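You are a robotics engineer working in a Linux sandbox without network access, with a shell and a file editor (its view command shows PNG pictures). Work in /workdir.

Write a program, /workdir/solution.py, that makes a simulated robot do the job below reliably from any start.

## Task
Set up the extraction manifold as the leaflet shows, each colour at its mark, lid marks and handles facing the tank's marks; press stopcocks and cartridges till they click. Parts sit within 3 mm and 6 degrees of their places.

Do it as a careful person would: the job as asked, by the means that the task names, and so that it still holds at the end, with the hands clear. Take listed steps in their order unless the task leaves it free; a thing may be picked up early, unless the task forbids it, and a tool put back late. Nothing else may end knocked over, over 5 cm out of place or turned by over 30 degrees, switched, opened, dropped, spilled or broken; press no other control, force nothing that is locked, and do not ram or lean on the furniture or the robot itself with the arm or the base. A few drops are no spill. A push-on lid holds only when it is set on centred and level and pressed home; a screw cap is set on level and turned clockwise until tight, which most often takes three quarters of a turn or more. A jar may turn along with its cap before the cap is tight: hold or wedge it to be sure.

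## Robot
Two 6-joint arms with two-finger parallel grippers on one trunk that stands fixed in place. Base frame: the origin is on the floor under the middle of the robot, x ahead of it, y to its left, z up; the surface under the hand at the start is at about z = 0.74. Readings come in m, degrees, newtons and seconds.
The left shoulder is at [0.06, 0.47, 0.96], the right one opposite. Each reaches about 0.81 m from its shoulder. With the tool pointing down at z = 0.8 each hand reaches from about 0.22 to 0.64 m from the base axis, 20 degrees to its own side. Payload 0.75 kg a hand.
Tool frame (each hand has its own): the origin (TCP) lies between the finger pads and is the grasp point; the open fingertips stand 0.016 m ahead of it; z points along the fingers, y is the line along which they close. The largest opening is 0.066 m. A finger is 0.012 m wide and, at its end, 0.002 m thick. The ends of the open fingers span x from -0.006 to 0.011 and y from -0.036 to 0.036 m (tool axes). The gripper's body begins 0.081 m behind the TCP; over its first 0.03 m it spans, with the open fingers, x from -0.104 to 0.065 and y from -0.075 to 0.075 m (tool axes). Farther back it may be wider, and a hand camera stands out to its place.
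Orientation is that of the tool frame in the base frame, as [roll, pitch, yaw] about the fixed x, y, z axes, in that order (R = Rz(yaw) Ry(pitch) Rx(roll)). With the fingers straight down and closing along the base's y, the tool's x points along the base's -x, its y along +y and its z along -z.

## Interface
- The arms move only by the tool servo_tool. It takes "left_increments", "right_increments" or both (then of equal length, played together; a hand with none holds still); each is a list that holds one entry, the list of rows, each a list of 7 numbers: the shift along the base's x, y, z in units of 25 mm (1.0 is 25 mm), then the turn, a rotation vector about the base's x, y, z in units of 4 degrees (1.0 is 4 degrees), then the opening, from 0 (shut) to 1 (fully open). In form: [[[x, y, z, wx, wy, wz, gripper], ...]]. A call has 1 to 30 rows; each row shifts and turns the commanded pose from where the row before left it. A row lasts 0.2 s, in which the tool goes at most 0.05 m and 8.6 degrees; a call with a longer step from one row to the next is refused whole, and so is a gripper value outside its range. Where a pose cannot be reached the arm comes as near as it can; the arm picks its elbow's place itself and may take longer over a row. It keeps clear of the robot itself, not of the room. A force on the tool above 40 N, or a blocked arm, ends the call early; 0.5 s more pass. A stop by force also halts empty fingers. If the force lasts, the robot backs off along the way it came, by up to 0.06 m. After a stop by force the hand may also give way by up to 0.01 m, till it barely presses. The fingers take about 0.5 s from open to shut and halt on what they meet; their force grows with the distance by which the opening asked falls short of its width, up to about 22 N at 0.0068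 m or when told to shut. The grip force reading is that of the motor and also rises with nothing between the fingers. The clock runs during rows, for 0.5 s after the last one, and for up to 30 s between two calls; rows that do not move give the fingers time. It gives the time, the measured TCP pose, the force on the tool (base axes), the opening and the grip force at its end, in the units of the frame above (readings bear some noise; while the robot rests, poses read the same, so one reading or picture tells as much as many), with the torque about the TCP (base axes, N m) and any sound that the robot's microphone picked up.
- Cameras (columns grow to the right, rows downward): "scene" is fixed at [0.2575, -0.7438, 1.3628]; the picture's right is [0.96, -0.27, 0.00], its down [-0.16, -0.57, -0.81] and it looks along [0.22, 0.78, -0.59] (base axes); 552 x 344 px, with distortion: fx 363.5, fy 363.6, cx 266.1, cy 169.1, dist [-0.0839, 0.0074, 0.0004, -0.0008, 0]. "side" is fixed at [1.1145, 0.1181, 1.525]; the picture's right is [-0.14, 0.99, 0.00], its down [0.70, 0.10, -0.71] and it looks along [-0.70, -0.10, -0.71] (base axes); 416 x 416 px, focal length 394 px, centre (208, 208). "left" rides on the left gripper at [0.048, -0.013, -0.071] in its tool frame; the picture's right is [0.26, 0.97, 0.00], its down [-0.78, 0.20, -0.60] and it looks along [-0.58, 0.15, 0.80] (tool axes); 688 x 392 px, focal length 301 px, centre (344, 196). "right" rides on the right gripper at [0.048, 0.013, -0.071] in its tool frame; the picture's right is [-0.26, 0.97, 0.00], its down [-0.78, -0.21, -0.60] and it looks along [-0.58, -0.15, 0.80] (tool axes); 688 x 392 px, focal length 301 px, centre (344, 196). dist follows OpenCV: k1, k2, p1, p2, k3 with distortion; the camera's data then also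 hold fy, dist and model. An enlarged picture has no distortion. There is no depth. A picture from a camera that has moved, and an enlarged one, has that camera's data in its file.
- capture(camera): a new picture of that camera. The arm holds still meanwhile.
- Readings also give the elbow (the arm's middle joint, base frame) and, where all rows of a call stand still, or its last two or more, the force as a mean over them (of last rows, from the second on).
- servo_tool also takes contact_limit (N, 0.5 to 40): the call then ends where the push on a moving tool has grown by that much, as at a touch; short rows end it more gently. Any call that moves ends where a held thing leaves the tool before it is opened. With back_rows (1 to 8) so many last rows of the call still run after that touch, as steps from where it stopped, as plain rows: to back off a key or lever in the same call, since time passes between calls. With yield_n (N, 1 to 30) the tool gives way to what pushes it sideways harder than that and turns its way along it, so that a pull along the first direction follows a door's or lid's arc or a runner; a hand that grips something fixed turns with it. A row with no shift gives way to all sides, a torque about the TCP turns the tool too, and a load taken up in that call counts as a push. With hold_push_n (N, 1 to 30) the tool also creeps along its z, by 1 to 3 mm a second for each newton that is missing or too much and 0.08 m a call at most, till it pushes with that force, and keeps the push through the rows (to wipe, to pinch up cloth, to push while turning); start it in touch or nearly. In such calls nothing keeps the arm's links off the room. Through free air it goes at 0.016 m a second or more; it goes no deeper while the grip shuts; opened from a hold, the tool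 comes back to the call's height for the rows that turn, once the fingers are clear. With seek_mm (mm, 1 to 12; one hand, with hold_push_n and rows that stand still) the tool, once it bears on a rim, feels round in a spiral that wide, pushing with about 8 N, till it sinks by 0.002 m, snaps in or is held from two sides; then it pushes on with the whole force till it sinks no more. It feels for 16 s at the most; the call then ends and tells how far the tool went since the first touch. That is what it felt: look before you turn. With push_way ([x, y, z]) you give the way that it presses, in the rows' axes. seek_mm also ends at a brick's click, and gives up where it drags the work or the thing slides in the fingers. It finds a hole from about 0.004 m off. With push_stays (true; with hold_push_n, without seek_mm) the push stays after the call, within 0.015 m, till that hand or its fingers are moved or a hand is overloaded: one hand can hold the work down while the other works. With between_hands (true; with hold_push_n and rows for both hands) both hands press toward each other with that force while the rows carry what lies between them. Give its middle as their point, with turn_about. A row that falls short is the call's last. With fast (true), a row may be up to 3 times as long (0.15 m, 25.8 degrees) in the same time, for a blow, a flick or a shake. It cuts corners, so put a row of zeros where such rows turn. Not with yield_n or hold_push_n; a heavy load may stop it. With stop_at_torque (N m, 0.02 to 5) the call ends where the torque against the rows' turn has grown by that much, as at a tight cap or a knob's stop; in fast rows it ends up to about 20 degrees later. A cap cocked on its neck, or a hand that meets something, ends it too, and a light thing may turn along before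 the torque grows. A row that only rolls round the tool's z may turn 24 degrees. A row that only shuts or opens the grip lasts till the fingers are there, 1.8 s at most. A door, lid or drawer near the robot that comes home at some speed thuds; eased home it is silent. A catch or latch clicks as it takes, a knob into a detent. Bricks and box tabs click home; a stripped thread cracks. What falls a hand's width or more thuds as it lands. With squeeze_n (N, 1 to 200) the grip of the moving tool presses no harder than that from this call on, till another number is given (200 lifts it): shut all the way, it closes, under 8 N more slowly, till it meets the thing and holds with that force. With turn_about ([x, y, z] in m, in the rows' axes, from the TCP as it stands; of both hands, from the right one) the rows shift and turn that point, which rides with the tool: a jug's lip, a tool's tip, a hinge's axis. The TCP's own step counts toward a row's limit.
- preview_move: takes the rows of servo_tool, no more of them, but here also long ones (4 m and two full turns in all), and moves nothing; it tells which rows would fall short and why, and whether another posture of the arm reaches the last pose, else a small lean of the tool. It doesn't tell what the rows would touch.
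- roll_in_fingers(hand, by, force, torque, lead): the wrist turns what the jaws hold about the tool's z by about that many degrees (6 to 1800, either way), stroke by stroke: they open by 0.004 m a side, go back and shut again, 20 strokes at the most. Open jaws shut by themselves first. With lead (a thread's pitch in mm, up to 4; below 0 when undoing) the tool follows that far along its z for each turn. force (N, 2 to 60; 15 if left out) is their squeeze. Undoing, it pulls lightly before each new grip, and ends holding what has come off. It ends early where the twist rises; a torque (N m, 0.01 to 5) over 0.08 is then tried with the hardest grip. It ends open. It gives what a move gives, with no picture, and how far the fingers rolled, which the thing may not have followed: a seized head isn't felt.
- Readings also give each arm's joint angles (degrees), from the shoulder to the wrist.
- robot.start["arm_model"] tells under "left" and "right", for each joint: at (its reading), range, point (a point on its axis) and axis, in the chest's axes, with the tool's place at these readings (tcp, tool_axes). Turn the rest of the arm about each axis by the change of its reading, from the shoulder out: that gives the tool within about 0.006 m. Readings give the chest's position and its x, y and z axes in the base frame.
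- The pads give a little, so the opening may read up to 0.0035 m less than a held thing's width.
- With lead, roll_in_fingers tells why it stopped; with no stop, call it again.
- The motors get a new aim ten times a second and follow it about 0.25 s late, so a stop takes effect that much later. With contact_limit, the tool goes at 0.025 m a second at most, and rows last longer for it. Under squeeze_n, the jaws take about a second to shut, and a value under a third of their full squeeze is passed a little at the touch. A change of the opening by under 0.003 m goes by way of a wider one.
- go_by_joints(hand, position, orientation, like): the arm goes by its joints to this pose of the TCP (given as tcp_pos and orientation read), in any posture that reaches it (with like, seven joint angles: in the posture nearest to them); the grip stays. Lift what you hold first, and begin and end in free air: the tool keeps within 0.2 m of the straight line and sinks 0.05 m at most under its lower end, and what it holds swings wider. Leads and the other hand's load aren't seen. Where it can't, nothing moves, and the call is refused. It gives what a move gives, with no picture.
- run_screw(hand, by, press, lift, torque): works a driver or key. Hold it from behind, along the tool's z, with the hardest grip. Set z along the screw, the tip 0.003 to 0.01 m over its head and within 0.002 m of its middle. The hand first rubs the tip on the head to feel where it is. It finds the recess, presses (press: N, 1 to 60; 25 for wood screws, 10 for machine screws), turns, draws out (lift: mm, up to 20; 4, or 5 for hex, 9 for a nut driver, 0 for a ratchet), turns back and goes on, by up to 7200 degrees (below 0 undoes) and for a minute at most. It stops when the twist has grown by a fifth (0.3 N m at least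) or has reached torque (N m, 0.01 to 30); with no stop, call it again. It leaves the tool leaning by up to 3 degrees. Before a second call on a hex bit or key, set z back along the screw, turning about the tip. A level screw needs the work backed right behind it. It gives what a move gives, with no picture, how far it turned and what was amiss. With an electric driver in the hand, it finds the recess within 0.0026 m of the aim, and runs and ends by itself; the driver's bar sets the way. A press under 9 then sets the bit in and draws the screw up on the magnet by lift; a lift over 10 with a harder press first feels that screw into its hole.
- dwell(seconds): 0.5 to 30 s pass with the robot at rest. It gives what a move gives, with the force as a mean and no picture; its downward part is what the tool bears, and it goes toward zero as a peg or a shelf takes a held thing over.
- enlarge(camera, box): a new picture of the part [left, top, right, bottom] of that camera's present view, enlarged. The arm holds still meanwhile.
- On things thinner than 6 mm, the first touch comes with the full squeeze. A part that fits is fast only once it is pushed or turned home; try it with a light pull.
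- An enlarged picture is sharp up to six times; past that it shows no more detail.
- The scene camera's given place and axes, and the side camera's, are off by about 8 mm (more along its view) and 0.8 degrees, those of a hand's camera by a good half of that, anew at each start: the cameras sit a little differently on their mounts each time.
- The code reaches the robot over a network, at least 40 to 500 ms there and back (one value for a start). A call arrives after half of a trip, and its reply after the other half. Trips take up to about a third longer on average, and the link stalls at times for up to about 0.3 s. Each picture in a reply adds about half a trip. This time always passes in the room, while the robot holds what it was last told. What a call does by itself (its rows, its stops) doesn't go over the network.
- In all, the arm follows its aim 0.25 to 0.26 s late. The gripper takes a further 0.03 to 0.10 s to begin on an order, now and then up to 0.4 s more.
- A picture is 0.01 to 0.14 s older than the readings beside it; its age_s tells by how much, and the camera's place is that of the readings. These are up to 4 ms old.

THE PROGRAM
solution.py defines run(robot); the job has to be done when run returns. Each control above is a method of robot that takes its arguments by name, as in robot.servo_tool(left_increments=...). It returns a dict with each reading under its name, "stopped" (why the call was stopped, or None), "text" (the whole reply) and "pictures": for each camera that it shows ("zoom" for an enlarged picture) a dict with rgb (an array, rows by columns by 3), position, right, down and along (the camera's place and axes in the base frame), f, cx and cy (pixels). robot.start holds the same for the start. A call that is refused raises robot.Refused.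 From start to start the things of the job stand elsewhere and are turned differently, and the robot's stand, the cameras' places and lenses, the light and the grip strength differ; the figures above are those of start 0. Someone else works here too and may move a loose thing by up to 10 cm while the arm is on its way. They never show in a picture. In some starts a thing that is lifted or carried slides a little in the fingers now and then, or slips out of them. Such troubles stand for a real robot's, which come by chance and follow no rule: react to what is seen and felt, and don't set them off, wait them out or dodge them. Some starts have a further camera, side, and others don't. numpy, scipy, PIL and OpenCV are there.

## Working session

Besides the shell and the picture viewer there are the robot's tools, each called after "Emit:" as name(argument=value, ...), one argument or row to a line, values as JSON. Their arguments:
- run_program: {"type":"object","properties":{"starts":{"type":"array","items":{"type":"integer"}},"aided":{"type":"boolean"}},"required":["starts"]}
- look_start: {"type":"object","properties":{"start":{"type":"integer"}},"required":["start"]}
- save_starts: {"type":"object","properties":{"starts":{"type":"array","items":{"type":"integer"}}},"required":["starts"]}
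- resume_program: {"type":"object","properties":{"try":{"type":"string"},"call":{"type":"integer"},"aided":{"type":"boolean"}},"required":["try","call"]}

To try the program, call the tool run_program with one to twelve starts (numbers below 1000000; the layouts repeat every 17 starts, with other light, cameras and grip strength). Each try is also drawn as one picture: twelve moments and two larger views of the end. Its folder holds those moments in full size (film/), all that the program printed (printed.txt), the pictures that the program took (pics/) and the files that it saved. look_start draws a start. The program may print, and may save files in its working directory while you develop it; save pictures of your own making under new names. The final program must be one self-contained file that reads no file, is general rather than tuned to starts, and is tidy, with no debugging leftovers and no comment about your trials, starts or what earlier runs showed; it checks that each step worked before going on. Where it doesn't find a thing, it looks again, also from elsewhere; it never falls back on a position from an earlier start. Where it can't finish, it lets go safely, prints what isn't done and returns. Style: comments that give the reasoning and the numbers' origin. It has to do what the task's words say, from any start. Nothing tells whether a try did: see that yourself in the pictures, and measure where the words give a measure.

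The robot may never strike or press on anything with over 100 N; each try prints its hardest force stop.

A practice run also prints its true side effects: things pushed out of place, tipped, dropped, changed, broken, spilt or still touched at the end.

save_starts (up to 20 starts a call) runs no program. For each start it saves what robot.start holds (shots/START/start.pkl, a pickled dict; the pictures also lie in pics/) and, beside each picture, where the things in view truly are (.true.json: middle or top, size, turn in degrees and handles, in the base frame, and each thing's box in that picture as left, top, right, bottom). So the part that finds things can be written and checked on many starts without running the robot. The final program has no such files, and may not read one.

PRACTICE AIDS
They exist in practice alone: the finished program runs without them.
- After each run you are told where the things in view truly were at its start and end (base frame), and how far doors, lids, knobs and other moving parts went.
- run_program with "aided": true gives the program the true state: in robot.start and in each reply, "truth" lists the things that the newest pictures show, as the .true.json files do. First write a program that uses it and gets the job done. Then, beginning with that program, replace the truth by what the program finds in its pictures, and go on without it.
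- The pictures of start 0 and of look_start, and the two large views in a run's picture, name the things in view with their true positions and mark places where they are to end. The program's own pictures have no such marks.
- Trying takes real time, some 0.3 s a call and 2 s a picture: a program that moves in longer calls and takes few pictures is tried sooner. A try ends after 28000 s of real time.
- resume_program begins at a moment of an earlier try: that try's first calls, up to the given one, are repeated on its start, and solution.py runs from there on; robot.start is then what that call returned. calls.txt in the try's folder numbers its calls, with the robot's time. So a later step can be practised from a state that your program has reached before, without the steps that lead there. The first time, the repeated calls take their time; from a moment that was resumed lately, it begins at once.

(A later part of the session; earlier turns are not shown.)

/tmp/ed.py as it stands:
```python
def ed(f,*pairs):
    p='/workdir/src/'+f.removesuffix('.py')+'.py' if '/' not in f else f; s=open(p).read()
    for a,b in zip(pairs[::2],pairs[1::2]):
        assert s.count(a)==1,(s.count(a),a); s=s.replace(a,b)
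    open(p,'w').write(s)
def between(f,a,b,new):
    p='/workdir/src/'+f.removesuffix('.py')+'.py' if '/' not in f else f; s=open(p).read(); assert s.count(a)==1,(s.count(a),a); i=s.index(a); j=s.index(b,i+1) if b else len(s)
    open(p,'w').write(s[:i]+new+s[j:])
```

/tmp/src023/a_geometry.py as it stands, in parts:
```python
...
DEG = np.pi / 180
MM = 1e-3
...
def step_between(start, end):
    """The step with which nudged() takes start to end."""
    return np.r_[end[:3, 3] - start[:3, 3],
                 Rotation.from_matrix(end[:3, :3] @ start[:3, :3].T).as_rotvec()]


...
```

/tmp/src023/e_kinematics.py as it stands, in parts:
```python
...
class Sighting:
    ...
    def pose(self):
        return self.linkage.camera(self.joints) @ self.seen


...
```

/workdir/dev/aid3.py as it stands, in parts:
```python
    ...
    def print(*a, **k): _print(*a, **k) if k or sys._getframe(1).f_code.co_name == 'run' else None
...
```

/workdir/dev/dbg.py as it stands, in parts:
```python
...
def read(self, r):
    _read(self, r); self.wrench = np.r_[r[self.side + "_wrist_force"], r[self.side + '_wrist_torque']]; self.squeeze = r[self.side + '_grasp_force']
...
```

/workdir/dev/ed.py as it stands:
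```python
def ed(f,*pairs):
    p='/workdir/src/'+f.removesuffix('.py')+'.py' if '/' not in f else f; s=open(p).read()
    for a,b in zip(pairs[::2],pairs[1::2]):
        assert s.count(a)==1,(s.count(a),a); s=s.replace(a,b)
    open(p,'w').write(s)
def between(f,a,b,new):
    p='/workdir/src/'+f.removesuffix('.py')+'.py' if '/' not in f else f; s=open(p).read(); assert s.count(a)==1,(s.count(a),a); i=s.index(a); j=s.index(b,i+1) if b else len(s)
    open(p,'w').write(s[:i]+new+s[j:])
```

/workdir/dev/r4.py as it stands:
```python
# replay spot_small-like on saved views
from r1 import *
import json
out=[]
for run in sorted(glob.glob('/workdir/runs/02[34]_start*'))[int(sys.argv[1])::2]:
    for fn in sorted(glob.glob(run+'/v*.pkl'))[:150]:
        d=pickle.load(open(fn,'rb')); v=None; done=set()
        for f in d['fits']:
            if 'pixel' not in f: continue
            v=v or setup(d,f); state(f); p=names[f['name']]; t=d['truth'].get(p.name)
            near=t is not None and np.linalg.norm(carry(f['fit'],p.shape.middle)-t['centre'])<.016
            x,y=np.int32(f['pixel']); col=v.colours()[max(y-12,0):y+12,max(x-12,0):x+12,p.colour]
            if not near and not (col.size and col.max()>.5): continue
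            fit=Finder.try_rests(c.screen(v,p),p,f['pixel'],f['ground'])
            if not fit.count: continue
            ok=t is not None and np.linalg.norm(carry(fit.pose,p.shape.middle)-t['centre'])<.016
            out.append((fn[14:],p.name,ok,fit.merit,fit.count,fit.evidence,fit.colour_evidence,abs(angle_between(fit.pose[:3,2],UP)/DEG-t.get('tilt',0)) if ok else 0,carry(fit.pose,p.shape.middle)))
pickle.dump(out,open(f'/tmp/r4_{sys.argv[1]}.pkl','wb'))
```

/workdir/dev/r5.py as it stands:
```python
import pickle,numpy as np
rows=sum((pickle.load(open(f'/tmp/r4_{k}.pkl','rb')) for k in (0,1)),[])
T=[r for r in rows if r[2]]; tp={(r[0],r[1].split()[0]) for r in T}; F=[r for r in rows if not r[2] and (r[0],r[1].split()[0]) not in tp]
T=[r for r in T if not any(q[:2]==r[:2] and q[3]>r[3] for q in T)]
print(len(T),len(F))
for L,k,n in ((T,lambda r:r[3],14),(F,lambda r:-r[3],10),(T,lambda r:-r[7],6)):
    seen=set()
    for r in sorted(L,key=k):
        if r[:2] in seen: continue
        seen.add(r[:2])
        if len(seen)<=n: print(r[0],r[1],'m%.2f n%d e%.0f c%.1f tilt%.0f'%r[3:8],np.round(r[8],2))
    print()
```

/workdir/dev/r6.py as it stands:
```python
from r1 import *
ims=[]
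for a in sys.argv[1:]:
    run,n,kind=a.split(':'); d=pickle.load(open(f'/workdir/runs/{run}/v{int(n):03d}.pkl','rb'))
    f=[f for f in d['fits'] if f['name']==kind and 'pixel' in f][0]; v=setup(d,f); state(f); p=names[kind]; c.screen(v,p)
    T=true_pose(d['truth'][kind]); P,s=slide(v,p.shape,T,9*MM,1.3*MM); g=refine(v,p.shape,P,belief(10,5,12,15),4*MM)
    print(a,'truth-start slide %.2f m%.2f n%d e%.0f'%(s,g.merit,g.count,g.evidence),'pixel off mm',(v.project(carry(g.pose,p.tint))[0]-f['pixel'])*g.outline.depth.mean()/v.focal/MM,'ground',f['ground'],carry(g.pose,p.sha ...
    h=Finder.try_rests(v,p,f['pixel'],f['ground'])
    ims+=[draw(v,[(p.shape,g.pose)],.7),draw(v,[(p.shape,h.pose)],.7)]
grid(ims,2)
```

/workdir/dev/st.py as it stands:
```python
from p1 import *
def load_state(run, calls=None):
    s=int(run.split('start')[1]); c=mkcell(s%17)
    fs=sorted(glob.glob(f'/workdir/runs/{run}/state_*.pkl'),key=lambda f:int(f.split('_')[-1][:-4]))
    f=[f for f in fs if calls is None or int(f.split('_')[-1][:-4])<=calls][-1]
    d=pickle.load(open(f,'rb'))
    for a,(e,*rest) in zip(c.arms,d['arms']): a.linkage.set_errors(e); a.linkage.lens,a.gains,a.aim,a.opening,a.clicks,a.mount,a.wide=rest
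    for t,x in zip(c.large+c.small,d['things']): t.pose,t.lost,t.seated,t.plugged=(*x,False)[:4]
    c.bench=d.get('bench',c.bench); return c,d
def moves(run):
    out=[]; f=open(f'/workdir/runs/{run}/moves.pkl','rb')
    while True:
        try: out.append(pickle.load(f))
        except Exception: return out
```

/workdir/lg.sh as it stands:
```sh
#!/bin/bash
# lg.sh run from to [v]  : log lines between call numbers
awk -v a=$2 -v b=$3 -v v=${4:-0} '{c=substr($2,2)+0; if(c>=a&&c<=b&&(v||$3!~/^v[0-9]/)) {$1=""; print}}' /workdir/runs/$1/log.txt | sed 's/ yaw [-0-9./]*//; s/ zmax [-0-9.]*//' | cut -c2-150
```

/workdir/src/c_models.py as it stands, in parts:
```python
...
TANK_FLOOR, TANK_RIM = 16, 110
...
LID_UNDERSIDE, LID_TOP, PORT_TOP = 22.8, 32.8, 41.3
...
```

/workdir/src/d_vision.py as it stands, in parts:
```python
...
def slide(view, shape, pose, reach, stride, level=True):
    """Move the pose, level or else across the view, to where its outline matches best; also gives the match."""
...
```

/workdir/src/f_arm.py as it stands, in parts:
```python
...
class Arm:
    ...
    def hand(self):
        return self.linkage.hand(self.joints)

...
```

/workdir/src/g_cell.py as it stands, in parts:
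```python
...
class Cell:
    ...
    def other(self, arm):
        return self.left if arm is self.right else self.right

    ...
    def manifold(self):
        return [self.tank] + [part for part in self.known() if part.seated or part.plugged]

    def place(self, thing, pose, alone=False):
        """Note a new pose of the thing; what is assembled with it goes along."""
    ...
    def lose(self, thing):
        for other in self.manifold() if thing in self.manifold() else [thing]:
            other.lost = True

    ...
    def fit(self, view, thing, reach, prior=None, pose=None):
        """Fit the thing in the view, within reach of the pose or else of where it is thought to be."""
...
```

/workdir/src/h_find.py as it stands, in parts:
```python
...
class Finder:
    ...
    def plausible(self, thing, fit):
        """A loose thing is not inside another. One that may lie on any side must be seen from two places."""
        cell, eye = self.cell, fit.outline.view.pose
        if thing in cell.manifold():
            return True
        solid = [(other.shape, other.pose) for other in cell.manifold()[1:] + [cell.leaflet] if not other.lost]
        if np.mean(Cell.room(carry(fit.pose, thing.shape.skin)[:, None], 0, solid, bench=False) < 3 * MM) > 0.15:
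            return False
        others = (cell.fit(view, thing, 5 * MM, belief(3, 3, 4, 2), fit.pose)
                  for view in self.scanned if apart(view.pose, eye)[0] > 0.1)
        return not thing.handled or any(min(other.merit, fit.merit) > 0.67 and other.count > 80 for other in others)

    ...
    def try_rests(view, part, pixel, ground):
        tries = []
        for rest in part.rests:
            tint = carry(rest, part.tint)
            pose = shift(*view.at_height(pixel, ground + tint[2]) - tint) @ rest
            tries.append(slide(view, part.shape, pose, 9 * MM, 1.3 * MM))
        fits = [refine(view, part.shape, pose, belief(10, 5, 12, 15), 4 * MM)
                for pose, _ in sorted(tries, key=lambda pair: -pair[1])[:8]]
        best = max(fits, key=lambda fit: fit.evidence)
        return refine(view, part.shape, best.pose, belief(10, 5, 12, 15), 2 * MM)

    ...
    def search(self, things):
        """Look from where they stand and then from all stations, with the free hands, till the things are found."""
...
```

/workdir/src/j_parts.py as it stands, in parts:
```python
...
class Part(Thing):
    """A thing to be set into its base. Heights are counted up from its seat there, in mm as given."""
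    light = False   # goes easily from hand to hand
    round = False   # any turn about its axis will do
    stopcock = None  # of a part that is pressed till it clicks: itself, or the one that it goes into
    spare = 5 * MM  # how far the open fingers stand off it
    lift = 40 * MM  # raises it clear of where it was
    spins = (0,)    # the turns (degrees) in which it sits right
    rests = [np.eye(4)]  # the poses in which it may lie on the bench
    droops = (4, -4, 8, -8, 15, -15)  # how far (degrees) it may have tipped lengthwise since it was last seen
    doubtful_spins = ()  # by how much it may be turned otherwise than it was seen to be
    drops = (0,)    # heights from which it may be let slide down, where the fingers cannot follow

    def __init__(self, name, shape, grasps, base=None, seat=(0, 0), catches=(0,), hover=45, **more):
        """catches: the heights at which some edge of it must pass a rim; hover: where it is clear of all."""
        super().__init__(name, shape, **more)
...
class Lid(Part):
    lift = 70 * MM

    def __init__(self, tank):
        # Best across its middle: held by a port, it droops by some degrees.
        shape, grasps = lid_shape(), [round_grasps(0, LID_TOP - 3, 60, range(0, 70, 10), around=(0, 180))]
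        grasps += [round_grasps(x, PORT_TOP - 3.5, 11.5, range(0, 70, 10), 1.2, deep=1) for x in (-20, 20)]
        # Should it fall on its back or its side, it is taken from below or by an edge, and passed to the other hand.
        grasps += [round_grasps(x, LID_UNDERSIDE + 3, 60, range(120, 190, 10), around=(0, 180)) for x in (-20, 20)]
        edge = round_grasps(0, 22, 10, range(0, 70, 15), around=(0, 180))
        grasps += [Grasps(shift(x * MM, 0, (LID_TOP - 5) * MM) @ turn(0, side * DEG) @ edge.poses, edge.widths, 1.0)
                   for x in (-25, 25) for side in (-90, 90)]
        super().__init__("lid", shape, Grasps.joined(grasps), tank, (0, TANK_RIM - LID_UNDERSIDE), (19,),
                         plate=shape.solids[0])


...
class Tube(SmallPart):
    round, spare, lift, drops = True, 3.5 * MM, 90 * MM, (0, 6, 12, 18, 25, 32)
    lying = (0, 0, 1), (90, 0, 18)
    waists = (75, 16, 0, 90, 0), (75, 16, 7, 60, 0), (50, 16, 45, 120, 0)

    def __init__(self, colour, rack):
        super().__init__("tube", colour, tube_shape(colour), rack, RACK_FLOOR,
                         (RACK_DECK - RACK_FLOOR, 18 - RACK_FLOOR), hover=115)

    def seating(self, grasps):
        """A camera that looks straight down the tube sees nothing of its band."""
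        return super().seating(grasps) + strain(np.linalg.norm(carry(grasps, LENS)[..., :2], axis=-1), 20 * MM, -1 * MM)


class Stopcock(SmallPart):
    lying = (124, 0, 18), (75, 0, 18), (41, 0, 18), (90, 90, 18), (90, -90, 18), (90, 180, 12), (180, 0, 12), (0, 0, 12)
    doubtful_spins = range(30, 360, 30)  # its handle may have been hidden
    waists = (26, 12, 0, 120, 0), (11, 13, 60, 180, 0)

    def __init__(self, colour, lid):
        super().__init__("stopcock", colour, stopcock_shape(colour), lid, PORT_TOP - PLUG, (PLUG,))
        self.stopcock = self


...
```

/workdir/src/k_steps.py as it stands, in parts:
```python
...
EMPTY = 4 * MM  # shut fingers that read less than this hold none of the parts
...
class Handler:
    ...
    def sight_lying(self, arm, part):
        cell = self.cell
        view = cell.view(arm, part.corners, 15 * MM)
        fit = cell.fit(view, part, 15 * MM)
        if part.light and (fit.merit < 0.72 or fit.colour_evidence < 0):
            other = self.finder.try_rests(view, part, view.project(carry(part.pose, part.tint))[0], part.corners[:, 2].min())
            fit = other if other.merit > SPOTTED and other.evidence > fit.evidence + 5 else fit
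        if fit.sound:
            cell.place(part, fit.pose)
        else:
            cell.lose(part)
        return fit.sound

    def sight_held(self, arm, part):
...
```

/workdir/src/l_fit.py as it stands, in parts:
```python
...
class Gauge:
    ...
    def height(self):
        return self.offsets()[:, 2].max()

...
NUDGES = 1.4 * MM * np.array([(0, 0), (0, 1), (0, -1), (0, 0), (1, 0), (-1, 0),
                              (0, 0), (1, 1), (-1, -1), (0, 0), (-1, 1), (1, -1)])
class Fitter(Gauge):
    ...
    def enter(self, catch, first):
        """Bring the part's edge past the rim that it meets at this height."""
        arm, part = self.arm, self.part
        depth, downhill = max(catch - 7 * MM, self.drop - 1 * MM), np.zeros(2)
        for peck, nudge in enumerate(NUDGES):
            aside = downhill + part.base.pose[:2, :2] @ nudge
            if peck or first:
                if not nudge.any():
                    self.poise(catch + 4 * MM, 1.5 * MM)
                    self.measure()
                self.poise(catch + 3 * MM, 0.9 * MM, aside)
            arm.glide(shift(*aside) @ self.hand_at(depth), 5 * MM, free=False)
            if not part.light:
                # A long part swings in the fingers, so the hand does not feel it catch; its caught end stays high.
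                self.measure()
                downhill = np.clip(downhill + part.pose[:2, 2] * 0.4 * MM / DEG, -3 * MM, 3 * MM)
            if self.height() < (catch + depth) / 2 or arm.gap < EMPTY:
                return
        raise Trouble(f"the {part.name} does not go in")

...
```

```bash
cd /workdir/dev; python3 - <<'E'
from ed import *
ed('j_parts','(75, 0, 18)','(90, 0, 18)')
ed('h_find','tries.append(slide(view, part.shape, pose, 9 * MM, 1.3 * MM))','tries.append(slide(view, part.shape, pose, 12 * MM, 1.3 * MM))')
E
python3 r6.py "023_start4:121:blue stopcock" >/dev/null; export OPENBLAS_NUM_THREADS=1; time (python3 r4.py 0 & python3 r4.py 1; wait); python3 r5.py
```

```text
282 98
024_start27/v017.pkl yellow tube m0.49 n38 e7 c1.2 tilt1 [0.3  0.43 0.78]
023_start4/v121.pkl blue stopcock m0.51 n76 e12 c-10.8 tilt1 [ 0.57 -0.21  0.75]
024_start27/v084.pkl green tube m0.52 n37 e9 c2.4 tilt1 [0.3  0.27 0.79]
024_start27/v083.pkl green tube m0.58 n37 e11 c4.0 tilt1 [0.3  0.27 0.79]
024_start27/v016.pkl yellow tube m0.60 n32 e11 c3.8 tilt1 [0.3  0.43 0.79]
024_start27/v075.pkl yellow tube m0.60 n38 e12 c8.2 tilt1 [0.3  0.43 0.79]
023_start9/v007.pkl red stopcock m0.61 n62 e18 c-2.6 tilt0 [ 0.53 -0.14  0.74]
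024_start27/v088.pkl green tube m0.63 n39 e14 c5.5 tilt1 [0.3  0.27 0.79]
024_start27/v029.pkl yellow stopcock m0.63 n80 e24 c5.6 tilt2 [ 0.31 -0.2   0.76]
024_start20/v032.pkl yellow tube m0.63 n35 e13 c9.1 tilt1 [0.46 0.32 0.79]
024_start28/v006.pkl red cartridge m0.65 n85 e26 c18.9 tilt0 [ 0.54 -0.27  0.75]
024_start20/v001.pkl green tube m0.65 n30 e13 c12.7 tilt0 [0.46 0.17 0.79]
024_start27/v011.pkl red cartridge m0.66 n105 e32 c18.0 tilt0 [ 0.3  -0.43  0.75]
024_start27/v067.pkl red tube m0.66 n40 e16 c7.2 tilt1 [0.3  0.32 0.79]

024_start27/v147.pkl yellow stopcock m0.63 n19 e9 c-0.4 tilt0 [0.28 0.52 0.76]
024_start27/v039.pkl yellow stopcock m0.58 n23 e9 c0.0 tilt0 [0.49 0.49 0.76]
024_start27/v041.pkl yellow stopcock m0.54 n18 e7 c0.0 tilt0 [0.46 0.48 0.76]
024_start27/v028.pkl yellow cartridge m0.52 n13 e6 c0.0 tilt0 [ 0.3  -0.44  0.74]
024_start27/v005.pkl blue tube m0.44 n69 e7 c-9.4 tilt0 [ 0.8  -0.36  0.73]
024_start27/v009.pkl blue stopcock m0.44 n83 e7 c-7.2 tilt0 [ 0.78 -0.38  0.74]
024_start27/v085.pkl green stopcock m0.43 n77 e6 c1.0 tilt0 [0.77 0.42 0.76]
024_start27/v086.pkl green stopcock m0.43 n66 e5 c-0.2 tilt0 [0.78 0.41 0.76]
024_start27/v042.pkl yellow tube m0.43 n39 e4 c-7.2 tilt0 [0.49 0.5  0.75]
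024_start27/v136.pkl yellow stopcock m0.42 n30 e4 c-4.4 tilt0 [ 0.36 -0.42  0.75]

024_start27/v004.pkl green stopcock m0.70 n79 e29 c6.8 tilt4 [ 0.37 -0.36  0.76]
024_start29/v109.pkl green stopcock m0.72 n78 e31 c4.3 tilt3 [ 0.43 -0.25  0.76]
024_start29/v002.pkl yellow stopcock m0.84 n75 e40 c3.8 tilt3 [0.29 0.07 0.75]
023_start16/v002.pkl yellow cartridge m0.88 n75 e43 c8.2 tilt3 [ 0.52 -0.08  0.75]
024_start30/v009.pkl green stopcock m0.80 n74 e36 c7.6 tilt3 [ 0.47 -0.25  0.76]
023_start4/v122.pkl blue stopcock m0.74 n64 e28 c7.4 tilt3 [ 0.57 -0.21  0.75]

real	3m5.681s
user	5m18.026s
sys	0m1.025s
```

```bash
cd /workdir; ./lg.sh 024_start22 260 436 | grep -E "PLAN|MEASURE|TROUBLE|ENTERED" | cut -c1-120
```

```text
c260 MEASURE True off [-0.9 0.1 0.9] ang [0.1 -0.2 -0.2] truly [-0.5 0.3 0. ] tilt 0
c260 PLAN lid 1.3L(-20,z37 l30)
c272 PLAN lid -0.9L(-20,z36 l30)
c277 MEASURE True off [-0.8 -0.3 45. ] ang [0.3 -0.5 -0.5] truly [1. -1.9 46.6] tilt 1
c281 MEASURE True off [-0.2 1. 20.7] ang [0.3 0.5 -0.3] truly [-1.1 -1.2 22.6] tilt 0
c288 MEASURE True off [0.1 -0.2 18.5] ang [0.1 -0.2 -0.1] truly [-0.2 -0.1 19.6] tilt 0
c296 MEASURE True off [0.9 -0.4 17.5] ang [1.6 1.2 -0.8] truly [0.6 1. 19.6] tilt 2
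c301 MEASURE True off [-1.1 -0.4 15.7] ang [0.5 0.2 0.3] truly [0.9 -1. 17.6] tilt 1
c307 MEASURE True off [-0.5 0.2 21.2] ang [0.2 0.3 -0.3] truly [-0.1 -1.1 22.6] tilt 0
c316 MEASURE True off [1. -2.2 19.4] ang [-0.1 0.1 0.2] truly [2.6 1.3 20.6] tilt 0
c323 MEASURE True off [1.9 -3.8 20.1] ang [-0.3 0.5 0.3] truly [3.6 1.2 21.6] tilt 0
c332 MEASURE True off [0.4 0.6 16.3] ang [2.2 1.6 -0.4] truly [0.6 0.7 17.6] tilt 3
c336 MEASURE True off [-0.3 0.1 25.4] ang [0.2 0.5 -0.3] truly [-0.2 -0.4 26.6] tilt 0
c344 MEASURE True off [2.1 -2.5 20.6] ang [0.3 1.1 -0. ] truly [2.5 2. 22.6] tilt 1
c349 MEASURE True off [4.5 -4. 21.4] ang [-0. -0.2 -0.7] truly [3.2 4.1 22.6] tilt 0
c358 MEASURE True off [3.2 -1.3 20.2] ang [0.6 -0.3 -1.9] truly [1.3 2.9 21.6] tilt 1
c366 MEASURE True off [-0.5 -0.7 23.8] ang [-0.3 0. -0.6] truly [0.9 -1.2 25.6] tilt 0
c375 MEASURE True off [2.7 -3.8 21. ] ang [-0. 0.1 0.1] truly [3.4 2.2 22.6] tilt 0
c380 MEASURE True off [6.2 -2.7 21.3] ang [-0.3 -0.8 0.2] truly [2. 5. 22.6] tilt 1
c384 MEASURE True off [1.5 -5. 20.9] ang [-0.6 0.2 0.2] truly [4.6 1.3 22.6] tilt 1
c384 TROUBLE the lid does not go in
c388 PLAN lid -0.7L(-20,z37 l45)
c394 MEASURE True off [0. 0.3 47.4] ang [-0. -0.4 -0.2] truly [-0.2 -0.4 48.6] tilt 1
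c397 MEASURE True off [0.1 -0.3 24.1] ang [-0.3 0.2 0.3] truly [0.8 -0.2 25.6] tilt 0
c404 MEASURE True off [1.8 -1.4 19.7] ang [0. -0.6 0.1] truly [1.6 0.9 21.6] tilt 1
c409 MEASURE True off [2.3 -0.2 20.2] ang [-0. -0.2 0.2] truly [0.5 1.7 21.6] tilt 0
c418 MEASURE True off [-0.5 0.4 14.7] ang [-0.7 -0.5 0.3] truly [-0.1 -1.4 16.6] tilt 1
c421 MEASURE True off [0.8 0.7 22.8] ang [-0. -0.5 -0.2] truly [-0.2 -0.4 24.6] tilt 1
c430 MEASURE True off [0.1 0.3 12.6] ang [-0.1 -0.6 -0.1] truly [-0.1 -1.4 14.6] tilt 1
c430 ENTERED 19.0 off [0.1 0.3 12.6] ang [-0.1 -0.6 -0.1] cpu 7
c435 MEASURE True off [1.1 -0.2 -0.5] ang [0.1 0.2 0.3] truly [0.6 0.7 0.5] tilt 0
c435 PLAN red stopcock 2.3R(-0,z13 l120^)(3,z23 l45^) [400.4 -10.4 1005.8]
```

```bash
cd /workdir; sed -n 1,48p src/c_models.py; ./lg.sh 024_start20 246 396 | grep -E "PLAN|MEASURE|TROUBLE|ENTERED" | cut -c1-120; for s in 19 23 24 27 28 29 30; do echo $s; awk '/INSTALL lid/,/RESULT lid/' runs/024_start$s/log.txt | grep -E "PLAN lid|ENTERED" | tail -2 | cut -c1-100;  awk '/INSTALL lid/,/RESULT lid/' runs/024_start$s/log.txt | grep -c MEASURE; done
```

```text
# ------------------------------------------------------------------------------------------
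# The things. Sizes are in mm, measured on the parts by fitting outlines to close-up pictures.
# Each frame has z up from the foot, x along the row of four, and the marks on the -y side.
# ------------------------------------------------------------------------------------------

BENCH = 0.74
SEATS = {RED: -60, YELLOW: -20, GREEN: 20, BLUE: 60}  # marks 1 to 4 along the tank, rack and lid
BOARD_TOP = 8
TANK_FLOOR, TANK_RIM = 16, 110
POST_X, POST_TOP, RACK_FLOOR, RACK_DECK = 94, 90, 4, 50
LID_UNDERSIDE, LID_TOP, PORT_TOP = 22.8, 32.8, 41.3
TUBE_TOP, STOPCOCK_TOP, CARTRIDGE_TOP = 82, 29, 73
TIP, PLUG = 7, 6.7  # the length of the tips of stopcocks and cartridges, and how deep they plug in


def tank_shape():
    marks = [box(colour, span(22, x), span(12.7, -42.7), (8.1, 8.2)) for colour, x in SEATS.items()]
    glass = [box(PLAIN, span(236), span(5, side * 27.5), (8, TANK_RIM)) for side in (-1, 1)]
    glass += [box(PLAIN, span(5, side * 115.5), span(60), (8, TANK_RIM)) for side in (-1, 1)]
    gauge = [Round(PLAIN, span(21), 21, frame=shift(140 * MM, 0, 72 * MM) @ turn(0, 90 * DEG)),
             box(PLAIN, (118, 149), (-9, 27), (26, 52))]
    base = [box(CHARCOAL, span(254.5), span(109.5), (0.8, 8)), box(WHITE, span(170), span(16.5, -42.7), (8, 8.1))]
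    return Shape(base + marks + gauge, glass, glazed=box(PLAIN, span(235), span(60), (8, TANK_RIM)))


def rack_shape():
    plates = [box(WHITE, span(222.4), span(46), zs) for zs in ((0, RACK_FLOOR), (15, 18), (46.5, RACK_DECK))]
    posts = [Round(WHITE, (RACK_DECK, POST_TOP), 6, at=(side * POST_X, 0)) for side in (-1, 1)]
    holes = [Round(PLAIN, (RACK_DECK, RACK_DECK + 0.1), 8.6, at=(x, 0), rims=(1,)) for x in SEATS.values()]
    return Shape(plates + posts + holes)


def lid_shape():
    marks = [box(colour, span(21.5, x), span(10.3, -21), (LID_TOP, LID_TOP + 0.1)) for colour, x in SEATS.items()]
    ports = [Round(DARK, (LID_TOP, PORT_TOP), 5.9, at=(x, 0)) for x in SEATS.values()]
    legs = [Round(DARK, (4, LID_UNDERSIDE), 3.9, at=at, rims=()) for at in itertools.product(span(216), span(40))]
    underneath = box(PLAIN, span(222), span(46), (0, LID_UNDERSIDE))
    return Shape([box(WHITE, span(235), span(59), (LID_UNDERSIDE, LID_TOP))] + marks + ports + legs, [underneath])


def tube_shape(colour):
    bore = Round(PLAIN, (76, 76.05), 8.1, rims=())  # the lip and the band's inside give too many dull edges
    return Shape([Round(GLASS, (0, 60), 8, rims=(0,)), Round(colour, (60, 76), 8.1), bore], [Round(PLAIN, (76, TUBE_TOP), 8)])


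def tip_solids():
    return [Round(WHITE, (0, 0.6), 1.5, 2.1, rims=(0,)), Round(WHITE, (0.6, TIP), 2.1, rims=())]

c246 MEASURE True off [0. -1.2 0.2] ang [-0.2 0.1 0.3] truly [0. 0. 0.] tilt 0
c246 PLAN lid 1.8L(-19,z37 l50)
c257 PLAN lid -0.6L(-19,z37 l53)
c262 MEASURE True off [2.2 1.2 46.2] ang [0.8 0.1 -1.5] truly [-1.1 2. 46.6] tilt 1
c265 MEASURE True off [0.6 -0.7 23.8] ang [-0.2 -0.3 0.2] truly [-0.1 1. 24.6] tilt 0
c269 MEASURE True off [-0.1 -1.3 12. ] ang [-2.8 -0.9 -0.2] truly [-0.1 0. 12.6] tilt 3
c278 MEASURE True off [0.9 -2.3 13.7] ang [-3. -0.8 0. ] truly [0.9 1. 14.6] tilt 3
c285 MEASURE True off [-1. -2.3 14.3] ang [-6.3 -3. -0.6] truly [-1.1 -2. 14.6] tilt 7 cpu 3
c289 MEASURE True off [-0.1 0.2 21.4] ang [-0.4 -0.3 0.5] truly [-1.1 0. 21.6] tilt 1
c297 MEASURE True off [-2.2 6.6 16. ] ang [5.2 1.6 0.7] truly [-5.1 -2. 16.6] tilt 6 cpu 4
c306 MEASURE True off [-0.9 -1.4 15.8] ang [-0.1 -0. -0.1] truly [1.9 -1. 16.6] tilt 0
c312 MEASURE True off [-0. 0.5 18.6] ang [1. 0.1 0.1] truly [-1.1 0. 19.6] tilt 1
c315 MEASURE True off [-0.3 0. 20.9] ang [0.4 0.3 -0.2] truly [-0.1 0. 21.6] tilt 1
c322 MEASURE True off [-2. 1. 15.5] ang [2.7 0.3 0. ] truly [-1.1 -2. 16.6] tilt 3
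c327 MEASURE True off [-1.3 0.7 13.2] ang [3.1 1.3 -0.2] truly [0.9 -1. 13.6] tilt 4 cpu 4
c336 MEASURE True off [-2.9 1.9 14.1] ang [4.6 1.5 0.5] truly [-1.1 -2. 14.6] tilt 5
c340 MEASURE True off [-0. 0.5 23.7] ang [0.7 0.6 0.2] truly [-1.1 0. 23.6] tilt 1 cpu 3
c349 MEASURE True off [0.7 -4.1 18.7] ang [-2.9 -1. 0.2] truly [2.9 1. 18.6] tilt 3
c358 MEASURE True off [1.5 -2.8 20.8] ang [-0.7 -0.3 0.1] truly [2.9 2. 21.6] tilt 1
c367 MEASURE True off [0.1 -6.7 16.8] ang [-3.8 -1.2 -0.3] truly [5.9 0. 17.6] tilt 4
c367 TROUBLE the lid does not go in
c371 PLAN lid -0.6L(-19,z38 l53)
c377 MEASURE True off [-1.1 0.1 46.4] ang [-0. -0.2 0.2] truly [-0.1 -1. 46.6] tilt 0 cpu 4
c381 MEASURE True off [0.2 -0.5 23.5] ang [0.2 -0. -0.1] truly [-0.1 0. 23.6] tilt 0
c390 MEASURE True off [-1. -0.7 14. ] ang [-0.1 -0.1 -0.4] truly [-0.1 -1. 14.6] tilt 0
c390 ENTERED 19.0 off [-1. -0.7 14. ] ang [-0.1 -0.1 -0.4] cpu 3
c395 MEASURE True off [-1.5 0.1 0.4] ang [-0.3 0.4 -0.1] truly [-0.1 -1. 0.5] tilt 0
c395 PLAN red stopcock 2.3R(-0,z13 l120^)(3,z23 l45^) [400.4 -10.4 1005.8]
19
499s c295 PLAN lid 0.4L(3,z27 l50^) 
524s c312 ENTERED 19.0 off [-0.2 0. 9.1] zmax 9.3 ang [0.1 0.2 0.1]
4
23
454s c272 PLAN lid -0.5L(-0,z26 l10) 
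482s c291 ENTERED 19.0 off [0.4 -0.3 14. ] zmax 14.4 ang [-0.1 -0.2 0.1]
4
24
474s c282 PLAN lid -0.5L(1,z26 l20) 
521s c315 ENTERED 19.0 off [-0.8 0.5 12.6] zmax 13.9 ang [0.7 0.1 -0. ] cpu 5
6
27
1563s c441 PLAN lid -0.6L(0,z26 l10^) 
1592s c459 ENTERED 19.0 off [0.2 -0. 12.6] zmax 13.2 ang [-0.1 -0.4 0.1] cpu 2
4
28
535s c266 PLAN lid -0.1L(3,z26 l40^) 
565s c282 ENTERED 19.0 off [1. -0.1 14.9] zmax 15.1 ang [-0. -0.3 0. ] cpu 2
4
29
476s c277 PLAN lid -0.5L(-1,z27 l20) 
506s c295 ENTERED 19.0 off [-2.6 3. 2.8] zmax 3.0 ang [0. 0.2 0.1] cpu 3
5
30
453s c276 PLAN lid -0.5L(-2,z26 l10) 
478s c292 ENTERED 19.0 off [-1.2 -0.1 13.2] zmax 13.7 ang [-0. 0.3 -0.2] cpu 2
4
```

```bash
cd /workdir/dev; python3 - <<'E'
from ed import *
ed('l_fit','''        depth, downhill = max(catch - 7 * MM, self.drop - 1 * MM), np.zeros(2)
        for peck, nudge in enumerate(NUDGES):
            aside = downhill + part.base.pose[:2, :2] @ nudge
''','''        depth, downhill = max(catch - part.plunge, self.drop - 1 * MM), np.zeros(2)
        for peck, nudge in enumerate(NUDGES if part.light else NUDGES / 2):  # long edges are measured better
            aside = downhill + part.base.pose[:2, :2] @ nudge
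''','''                downhill = np.clip(downhill + part.pose[:2, 2] * 0.4 * MM / DEG, -3 * MM, 3 * MM)
            if self.height() < (catch + depth) / 2 or arm.gap < EMPTY:
''','''                downhill = np.clip(downhill / 2 + part.pose[:2, 2] * 0.4 * MM / DEG, -2 * MM, 2 * MM)
            if self.height() < max((catch + depth) / 2, catch - 3.5 * MM) or arm.gap < EMPTY:
''')
ed('j_parts','''    spins = (0,)    # the turns''','''    plunge = 7 * MM  # how far it is aimed below a rim, to find out whether it passes
    spins = (0,)    # the turns''','''    lift = 70 * MM
''','''    lift, plunge = 70 * MM, 10 * MM  # its legs' ends are rounded
''','(0, TANK_RIM - LID_UNDERSIDE), (19,),','(0, TANK_RIM - LID_UNDERSIDE), (22,),')
ed('h_find','''        solid = [(other.shape, other.pose) for other in cell.manifold()[1:] + [cell.leaflet] if not other.lost]
''','''        solid = [(other.shape, other.pose) for other in {*cell.manifold()[1:], cell.lid, cell.leaflet} - {thing}
                 if not other.lost]
''')
ed('k_steps','''        if fit.sound:
            cell.place(part, fit.pose)
        else:
            cell.lose(part)
        return fit.sound
''','''        if fit.sound and (part.light or fit.count > 40):
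            cell.place(part, fit.pose)
        else:
            cell.lose(part)
        return not part.lost
''')
E
cd ..; python3 pr.py 024 | grep -E "POP|THUD|LEFT|FORCE" | cut -c1-260; for r in runs/02[34]_*; do grep -B1 -E "settle" $r/log.txt | grep -E " v[0-9]+ . (rack|lid|tank) " | awk '{print $7,$5}'; done | sed 's/n//' | sort -n | head -12 | tr '\n' ';'
```

```text
19 bs e SNAP [0.3,0.1/-0,0] 2 POP O T2/2 SNAP G [0.0,-0.1/-0,0] 2 O T2/3
20 gs e e [0.1,-0.2/-1,-1] 2 4 7 11 SNAP 2.5 O T-4/-1 G POP [-0.0,-0.1/-0,-0] 2 4 SNAP 2.5 O T-1/3
20 rc e [0.7,0.6/-0,0] 2 4 7 SNAP 11 2.5 POP SNAP O T1/1
23 bc e [0.2,-0.3/-0,-1] 2 4 7 SNAP 11 2.5 POP SNAP O T1/1
24 ys e SNAP [-0.1,0.1/-1,-1] 2 POP 4 7 SNAP 2.5 POP O T-3/-1 SNAP G POP [-0.0,-0.1/-0,-1] 2 SNAP O T-1/-1
24 yc e [-0.5,-0.4/1,-0] 2 4 7 11 SNAP 2.5 POP SNAP O T-2/-2
24 gc e [-0.4,0.6/-1,0] 2 4 7 11 SNAP 2.5 POP O T-2/-3 G SNAP [-0.6,-0.7/2,-1] 2 POP 4 SNAP 7 11 2.5 O T-2/-3
28 gs e [-0.5,0.1/-0,-0] 2 SNAP POP O T-2/-1 SNAP G [-0.4,-0.3/-0,-0] 2 O T-2/-2
28 yc e [-0.4,-0.5/-0,-1] 2 4 7 POP 11 SNAP,SNAP 2.5 O T0/0
28 gc POP e T-1/-2 O G O G O
30 rs e e [-0.2,0.1/1,2] 2 4 7 11 16 2.5 O T5/4 SNAP G POP [0.7,0.3/0,1] 2 SNAP O T3/2 G [] 2 O T1/0
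30 bc e [0.6,-0.6/-1,0] 2 4 7 SNAP 11 2.5 POP O T-1/-2 SNAP G [-0.2,-0.0/-0,-1] 2 4 7 11 2.5 O T-2/-2
17 rack;21 rack;23 rack;38 lid;45 rack;58 rack;62 rack;63 rack;65 rack;68 rack;75 rack;75 rack;
```

```bash
cd /workdir; python3 pr.py 024 28 | cut -c1-200; ./lg.sh 024_start28 625 760 | grep -vE "settle|ease|bear" | cut -c1-130 | head -70; grep END runs/024_start28/log.txt | cut -c1-90; grep -hE " v[0-9]+ . lid m[0-9.]+ n38 " runs/02[34]_*/log.txt | head -3
```

```text
28 rs e e [-0.2,0.6/-1,-0] 2 SNAP O T-1/-1
28 ys e [0.2,0.4/-0,-0] 2 SNAP O T-1/-1
28 gs e [-0.5,0.1/-0,-0] 2 SNAP POP O T-2/-1 SNAP G [-0.4,-0.3/-0,-0] 2 O T-2/-2
28 bs e [-0.4,0.3/-0,-1] 2 4 7 SNAP 2.5 O T1/0
28 rc e [-0.2,0.4/1,-1] 2 4 7 SNAP 11 2.5 O T-2/-1
28 yc e [-0.4,-0.5/-0,-1] 2 4 7 POP 11 SNAP,SNAP 2.5 O T0/0
28 gc POP e T-1/-2 O G O G O
28 gs e [-0.8,0.1/-0,-1] 2 4 SNAP 2.5 O T-1/-1
28 bc e [0.6,-0.0/0,-2] 2 4 7 SNAP 11 2.5 O T-3/-3
28 gc e [-0.2,-0.3/0,-0] 2 4 7 SNAP 11 2.5 O T-1/-1
c625 MEASURE True off [0.2 0.7 -0.8] ang [-0.9 0.2 0.6] truly [-0.1 0.1 0.3] tilt 1
c625 RESULT yellow cartridge True truly [-0.1 0.1 0.3] tilt 1 cpu 10
c625 INSTALL green cartridge
c625 PLAN green cartridge 1.7R(-0,z21 l75^)
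c633 grip right 0.0 14.6 [-0.1 -1.3 -0.1]
c635 PLAN green cartridge 0.8R(0,z21 l76^)
c638 vantage 120
c641 MEASURE True off [0.5 -1.7 46. ] ang [-0.1 -0.5 -0.5] truly [2.1 -0.3 46.2] tilt 1
c644 MEASURE True off [-0.3 0.7 13.4] ang [0.2 -0.3 0.2] truly [0.1 -0.1 14.3] tilt 0
c649 TEXT ['heard: pop'] None
c652 MEASURE True off [0. 0.7 12.9] ang [1.1 -1. 0.5] truly [-0. -1.1 12.3] tilt 2
c654 TAP True off [2.7 2.4 7. ] ang [3.4 -5.2 -1.4] truly [-2.1 1.8 6.6] tilt 7
c654 TROUBLE the green stopcock has come out
c655 grip left 65.5 65.5 [0.5 -0.1 0.1]
c656 grip right 0.0 14.6 [-0. 0.5 0.2]
c658 TROUBLE None
c659 grip left 65.5 65.5 [0. -0. 0.2]
c660 grip right 0.0 14.6 [0.2 0.3 1.2]
c668 grip right 25.6 25.6 [-0.9 -0.7 -0.2]
c670 RESULT green cartridge False truly [124.3 -215.3 -171.7] tilt 89 cpu 10
c670 INSTALL green stopcock
c670 PLAN green stopcock 0.4L(0,z23 l45)
c674 LOSE green stopcock sight_lying
c674 TROUBLE the green stopcock is not where it was thought to be
c675 grip left 21.6 21.6 [-0.1 0.3 0.2]
c676 grip right 25.6 25.6 [0.6 -0. 0.5]
c685 FOUND green stopcock err [-1.2 3.6 -0.4] tilt 84.7/85
c685 PLAN green stopcock 6.0L(-4,z25 l75)(0,z15 l180) [467.4 -10. 1019.5] cpu 3
c694 grip left 0.0 11.7 [0.5 -1.2 0.7]
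c696 PLAN green stopcock 4.6L(-2,z24 l76)(0,z15 l180) [467.4 -10. 1019.5]
c706 grip right 0.0 11.3 [1.6 0.7 1.8]
c707 grip left 34.7 34.7 [-0.9 0.8 -0.3]
c710 PLAN green stopcock 2.2R(0,z10 l176)(0,z23 l45) [473.5 -14.3 1006.3]
c720 grip left 0.0 11.2 [1.8 0.2 1.4]
c721 grip right 34.3 34.4 [2.1 0.6 2. ]
c724 PLAN green stopcock -0.7L(-0,z22 l44)
c727 vantage 120
c730 MEASURE True off [1.4 1. 47.6] ang [0.1 0.3 -0.2] truly [-1.2 0.7 47.6] tilt 0 cpu 4
c733 MEASURE True off [1.6 -1.4 12.4] ang [0.1 0.1 -0.5] truly [1.9 1.4 12.6] tilt 1
c746 MEASURE True off [-0.8 0.1 14.1] ang [-0.7 -1.2 -0.2] truly [-0.4 -1.4 13.6] tilt 2
c747 touch off [-0.6 -0.2 2.6] ang [-0.9 -1.8 -0.2]
c749 TEXT ['heard: snap'] None
c750 pressed -1 off [-0.4 0.8 0.5] ang [-1.3 -1.4 0. ]
c752 MEASURE True off [0.2 -0.1 0.3] ang [-0.7 -1.9 -0.5] truly [-0.3 -0.4 -0.4] tilt 2
c753 grip left 22.2 22.1 [0.2 0. 0.6]
c755 TAP True off [0.1 -0. 0.2] ang [-0.1 -0. -0.6] truly [0.7 -0.5 0.6] tilt 0
c758 MEASURE True off [0.1 -0.3 0.4] ang [-0.4 -0.1 -1.1] truly [0.7 -0.5 0.6] tilt 0
c758 RESULT green stopcock True truly [0.7 -0.5 0.6] tilt 0 cpu 21
c758 INSTALL blue cartridge
c758 PLAN blue cartridge 4.4R(-1,z51 l70)(1,z19 l45) [387.8 0.9 982.5]
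1908s c865 END rack truly [1.5 -2.4 0.4] tilt 0 yaw 0
1908s c865 END lid truly [-0.2 -0.2 0.5] tilt 0 yaw 0
1908s c865 END red tube truly [0.8 1.2 0. ] tilt 0 yaw 16
1908s c865 END yellow tube truly [1. 1. 0.] tilt 0 yaw -42
1908s c865 END green tube truly [0.1 -0.1 0. ] tilt 0 yaw -64
1908s c865 END blue tube truly [1.4 0.6 0. ] tilt 0 yaw -117
1908s c865 END red stopcock truly [0.3 -0.1 0.6] tilt 0 yaw -1
1908s c865 END yellow stopcock truly [0.5 -0.3 0.6] tilt 0 yaw 0
1908s c865 END green stopcock truly [-0.3 -0.4 0.6] tilt 0 yaw -1
1908s c865 END blue stopcock truly [-0.1 -0.6 1.6] tilt 0 yaw -3
1908s c865 END red cartridge truly [0.6 -0.8 0.3] tilt 0 yaw -81
1908s c865 END yellow cartridge truly [-0.1 0.1 0.3] tilt 0 yaw 121
1908s c865 END green cartridge truly [0.1 -0.1 0.3] tilt 1 yaw 104
1908s c865 END blue cartridge truly [0.2 -1.3 1.3] tilt 1 yaw -173
1197s c571 v142 l lid m0.77 n38 [-0.9 0.1 1.2 0.1 0.7 -0.1] err [0.7 -1.4 1.6] tilt 0.8/0 yaw 7.5/8.0
1197s c571 v142 l lid m0.78 n38 [-0.5 -0.1 0.6 -0. 0.4 -0. ] err [1. -1.5 1. ] tilt 0.6/0 yaw 7.6/8.0
1430s c682 v178 r lid m0.83 n38 [-0.2 -0.2 -0.1 -0. -0.1 0. ] err [1.1 -0.6 1.1] tilt 0.1/0 yaw 7.5/8.0
```

```bash
cd /workdir; sed -i 's/fit.count > 40):/fit.count > 30):/' src/k_steps.py; grep -E "RESULT blue (stop|cart)" runs/024_start28/log.txt | cut -c1-100;  ./lg.sh 024_start28 780 806 | grep -vE "settle|ease" | cut -c1-130; ./lg.sh 024_start28 644 653 | cut -c1-100; cd dev; python3 - <<'E'
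from st import *
c,d=load_state('024_start28',640); a=c.right
M=[m for m in moves('024_start28') if 642<=m['call']<=651]
h0=a.linkage.hand(M[0]['q'])
for m in M: print(m['call'],m['side'],step_between(h0,a.linkage.hand(m['q']))/U,'aimz',((m['aims'][:,2,3]-M[0]['aims'][-1,2,3])/MM).round(0),m['w'][:3])
E
```

```text
1152s c520 RESULT blue stopcock True truly [-0.1 -0.6 0.6] tilt 0 yaw 0 cpu 12
1784s c806 RESULT blue cartridge True truly [0.2 -1.3 1.3] tilt 1 yaw -172 cpu 9
c780 MEASURE True off [1.3 -0.9 11.8] ang [0. -0.3 -0.2] truly [0.3 -0.3 14.3] tilt 1
c792 MEASURE True off [0.6 -0. 9.8] ang [0.7 -1.3 -0.4] truly [0.1 -2.3 12.3] tilt 2
c793 touch off [2.6 0.1 3.4] ang [1. -1.6 -0.5]
c793 bear 2
c794 bear 4
c795 bear 7
c796 TEXT ['heard: snap'] None
c796 bear 11
c797 bear 2.5
c798 pressed -1 off [3.5 0.5 -1.6] ang [-0.3 -2.4 -0.1]
c800 MEASURE True off [1.3 -0.4 -1.1] ang [-0.5 -2.1 -0.7] truly [-0.8 -1.2 1.3] tilt 2
c801 grip right 37.6 37.4 [-1. 0.9 -0.6]
c803 TAP True off [1.5 -0.7 -0.9] ang [-0.3 -0.8 -3.1] truly [-0. 0.4 1.6] tilt 0
c806 MEASURE True off [1.4 -0.8 -1.3] ang [-0. -1.2 -0.7] truly [0.2 -1.3 1.3] tilt 1
c806 RESULT blue cartridge True truly [0.2 -1.3 1.3] tilt 1 cpu 9
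c806 INSTALL green cartridge
c806 PLAN green cartridge 2.5L(1,z52 l90^)
c644 MEASURE True off [-0.3 0.7 13.4] ang [0.2 -0.3 0.2] truly [0.1 -0.1 14.3] tilt 0
c644 settle right 0 [-0.4 0.6 1.7 0.2 -0.3 0.2]
c644 ease [-0.3 0.7 1.7]
c649 TEXT ['heard: pop'] None
c650 eased [0.4 0.3 0.8]
c652 MEASURE True off [0. 0.7 12.9] ang [1.1 -1. 0.5] truly [-0. -1.1 12.3] tilt 2
642 right [0. 0. 0. 0. 0. 0.] aimz [11.  5. -2. -8. -8. -8. -8.  0.] [ 0.6  2.3 -1.2]
645 right [ 2.32 -0.67 15.99  0.75 -1.09 -0.17] aimz [11. 22. 22. 22. 22. 22. 22. 17. 11.  7.  3.  0.  0.] [1.6 0.9 0.8]
646 right [-0.51 -1.28 15.71  0.82 -1.04 -0.11] aimz [11. 22. 22. 22. 22. 22. 22. 17. 11.  7.  3.  0.  0.] [1.8 1.  0.7]
647 right [-1.08 -0.93  0.46  0.91 -1.1   0.04] aimz [ -3.  -6.  -9. -12. -15. -17. -17.] [0.5 0.6 1. ]
648 right [-0.73 -1.1  -4.6   0.54 -0.76  0.06] aimz [ -6.   5.   5.   5.   5.   5.   5.  -1.  -6. -11. -14. -17. -17.] [-1.7 -1.8  2.7]
649 right [-0.02 -0.87  0.94  0.78 -1.04  0.16] aimz [ -3.   8.   8.   8.   8.   8.   8.   2.  -3.  -8. -11. -14. -14.] [0.4 0.3 0.9]
650 right [ 0.27 -1.   -0.86  0.84 -1.04  0.15] aimz [-17. -17.] [0.2 0.5 2.1]
```

```bash
cd /workdir; python3 - <<'E'
import glob,re,collections
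C=collections.defaultdict(collections.Counter)
for d in sorted(glob.glob('runs/02[2-4]_start*')):
    try: L=open(d+'/log.txt').read().split('\n')
    except: continue
    clicks=0; seated=set(); cur=''
    for l in L:
        w=l.split()
        if len(w)<4: continue
        if w[2]=='INSTALL': cur=' '.join(w[3:]); seated.discard(cur)
        if w[2]=='TEXT': clicks+=l.count('snap')-l.count('pop')
        if w[2]=='RESULT' and 'True' in l and ('stopcock' in l or 'cartr' in l): seated.add(cur)
        if w[2]=='TAP':
            m=re.search(r'truly \[(\S+) +(\S+) +(\S+?) ?\] tilt (\d+)',l)
            if m:
                C[cur.split()[-1],len(seated)+1-clicks][m.group(3),m.group(4)]+=1
                if m.group(3)=='1.6': print(d,w[1],cur,len(seated)+1-clicks)
for k,v in sorted(C.items()): print(k,dict(v))
E
ls runs/024_start28 | grep -v "^v[0-9]\|^state" | tr '\n' ' '
```

```text
runs/023_start14 c964 yellow cartridge 2
runs/023_start14 c1129 red cartridge 2
runs/023_start4 c627 blue stopcock 0
runs/024_start28 c803 blue cartridge 0
('cartridge', -1) {('0.6', '0'): 4}
('cartridge', 0) {('0.6', '0'): 64, ('1.6', '0'): 1}
('cartridge', 1) {('0.6', '0'): 25}
('cartridge', 2) {('4.6', '4'): 1, ('7.6', '30'): 1, ('0.6', '0'): 3, ('3.6', '40'): 1, ('3.6', '28'): 1, ('1.6', '0'): 2, ('6.6', '7'): 1}
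('stopcock', -1) {('0.6', '0'): 1}
('stopcock', 0) {('0.6', '0'): 97, ('1.6', '0'): 1}
('stopcock', 1) {('0.6', '0'): 6}
calls.txt film film.png log.txt moves.pkl pics printed.txt shots.pkl solution.py 
```

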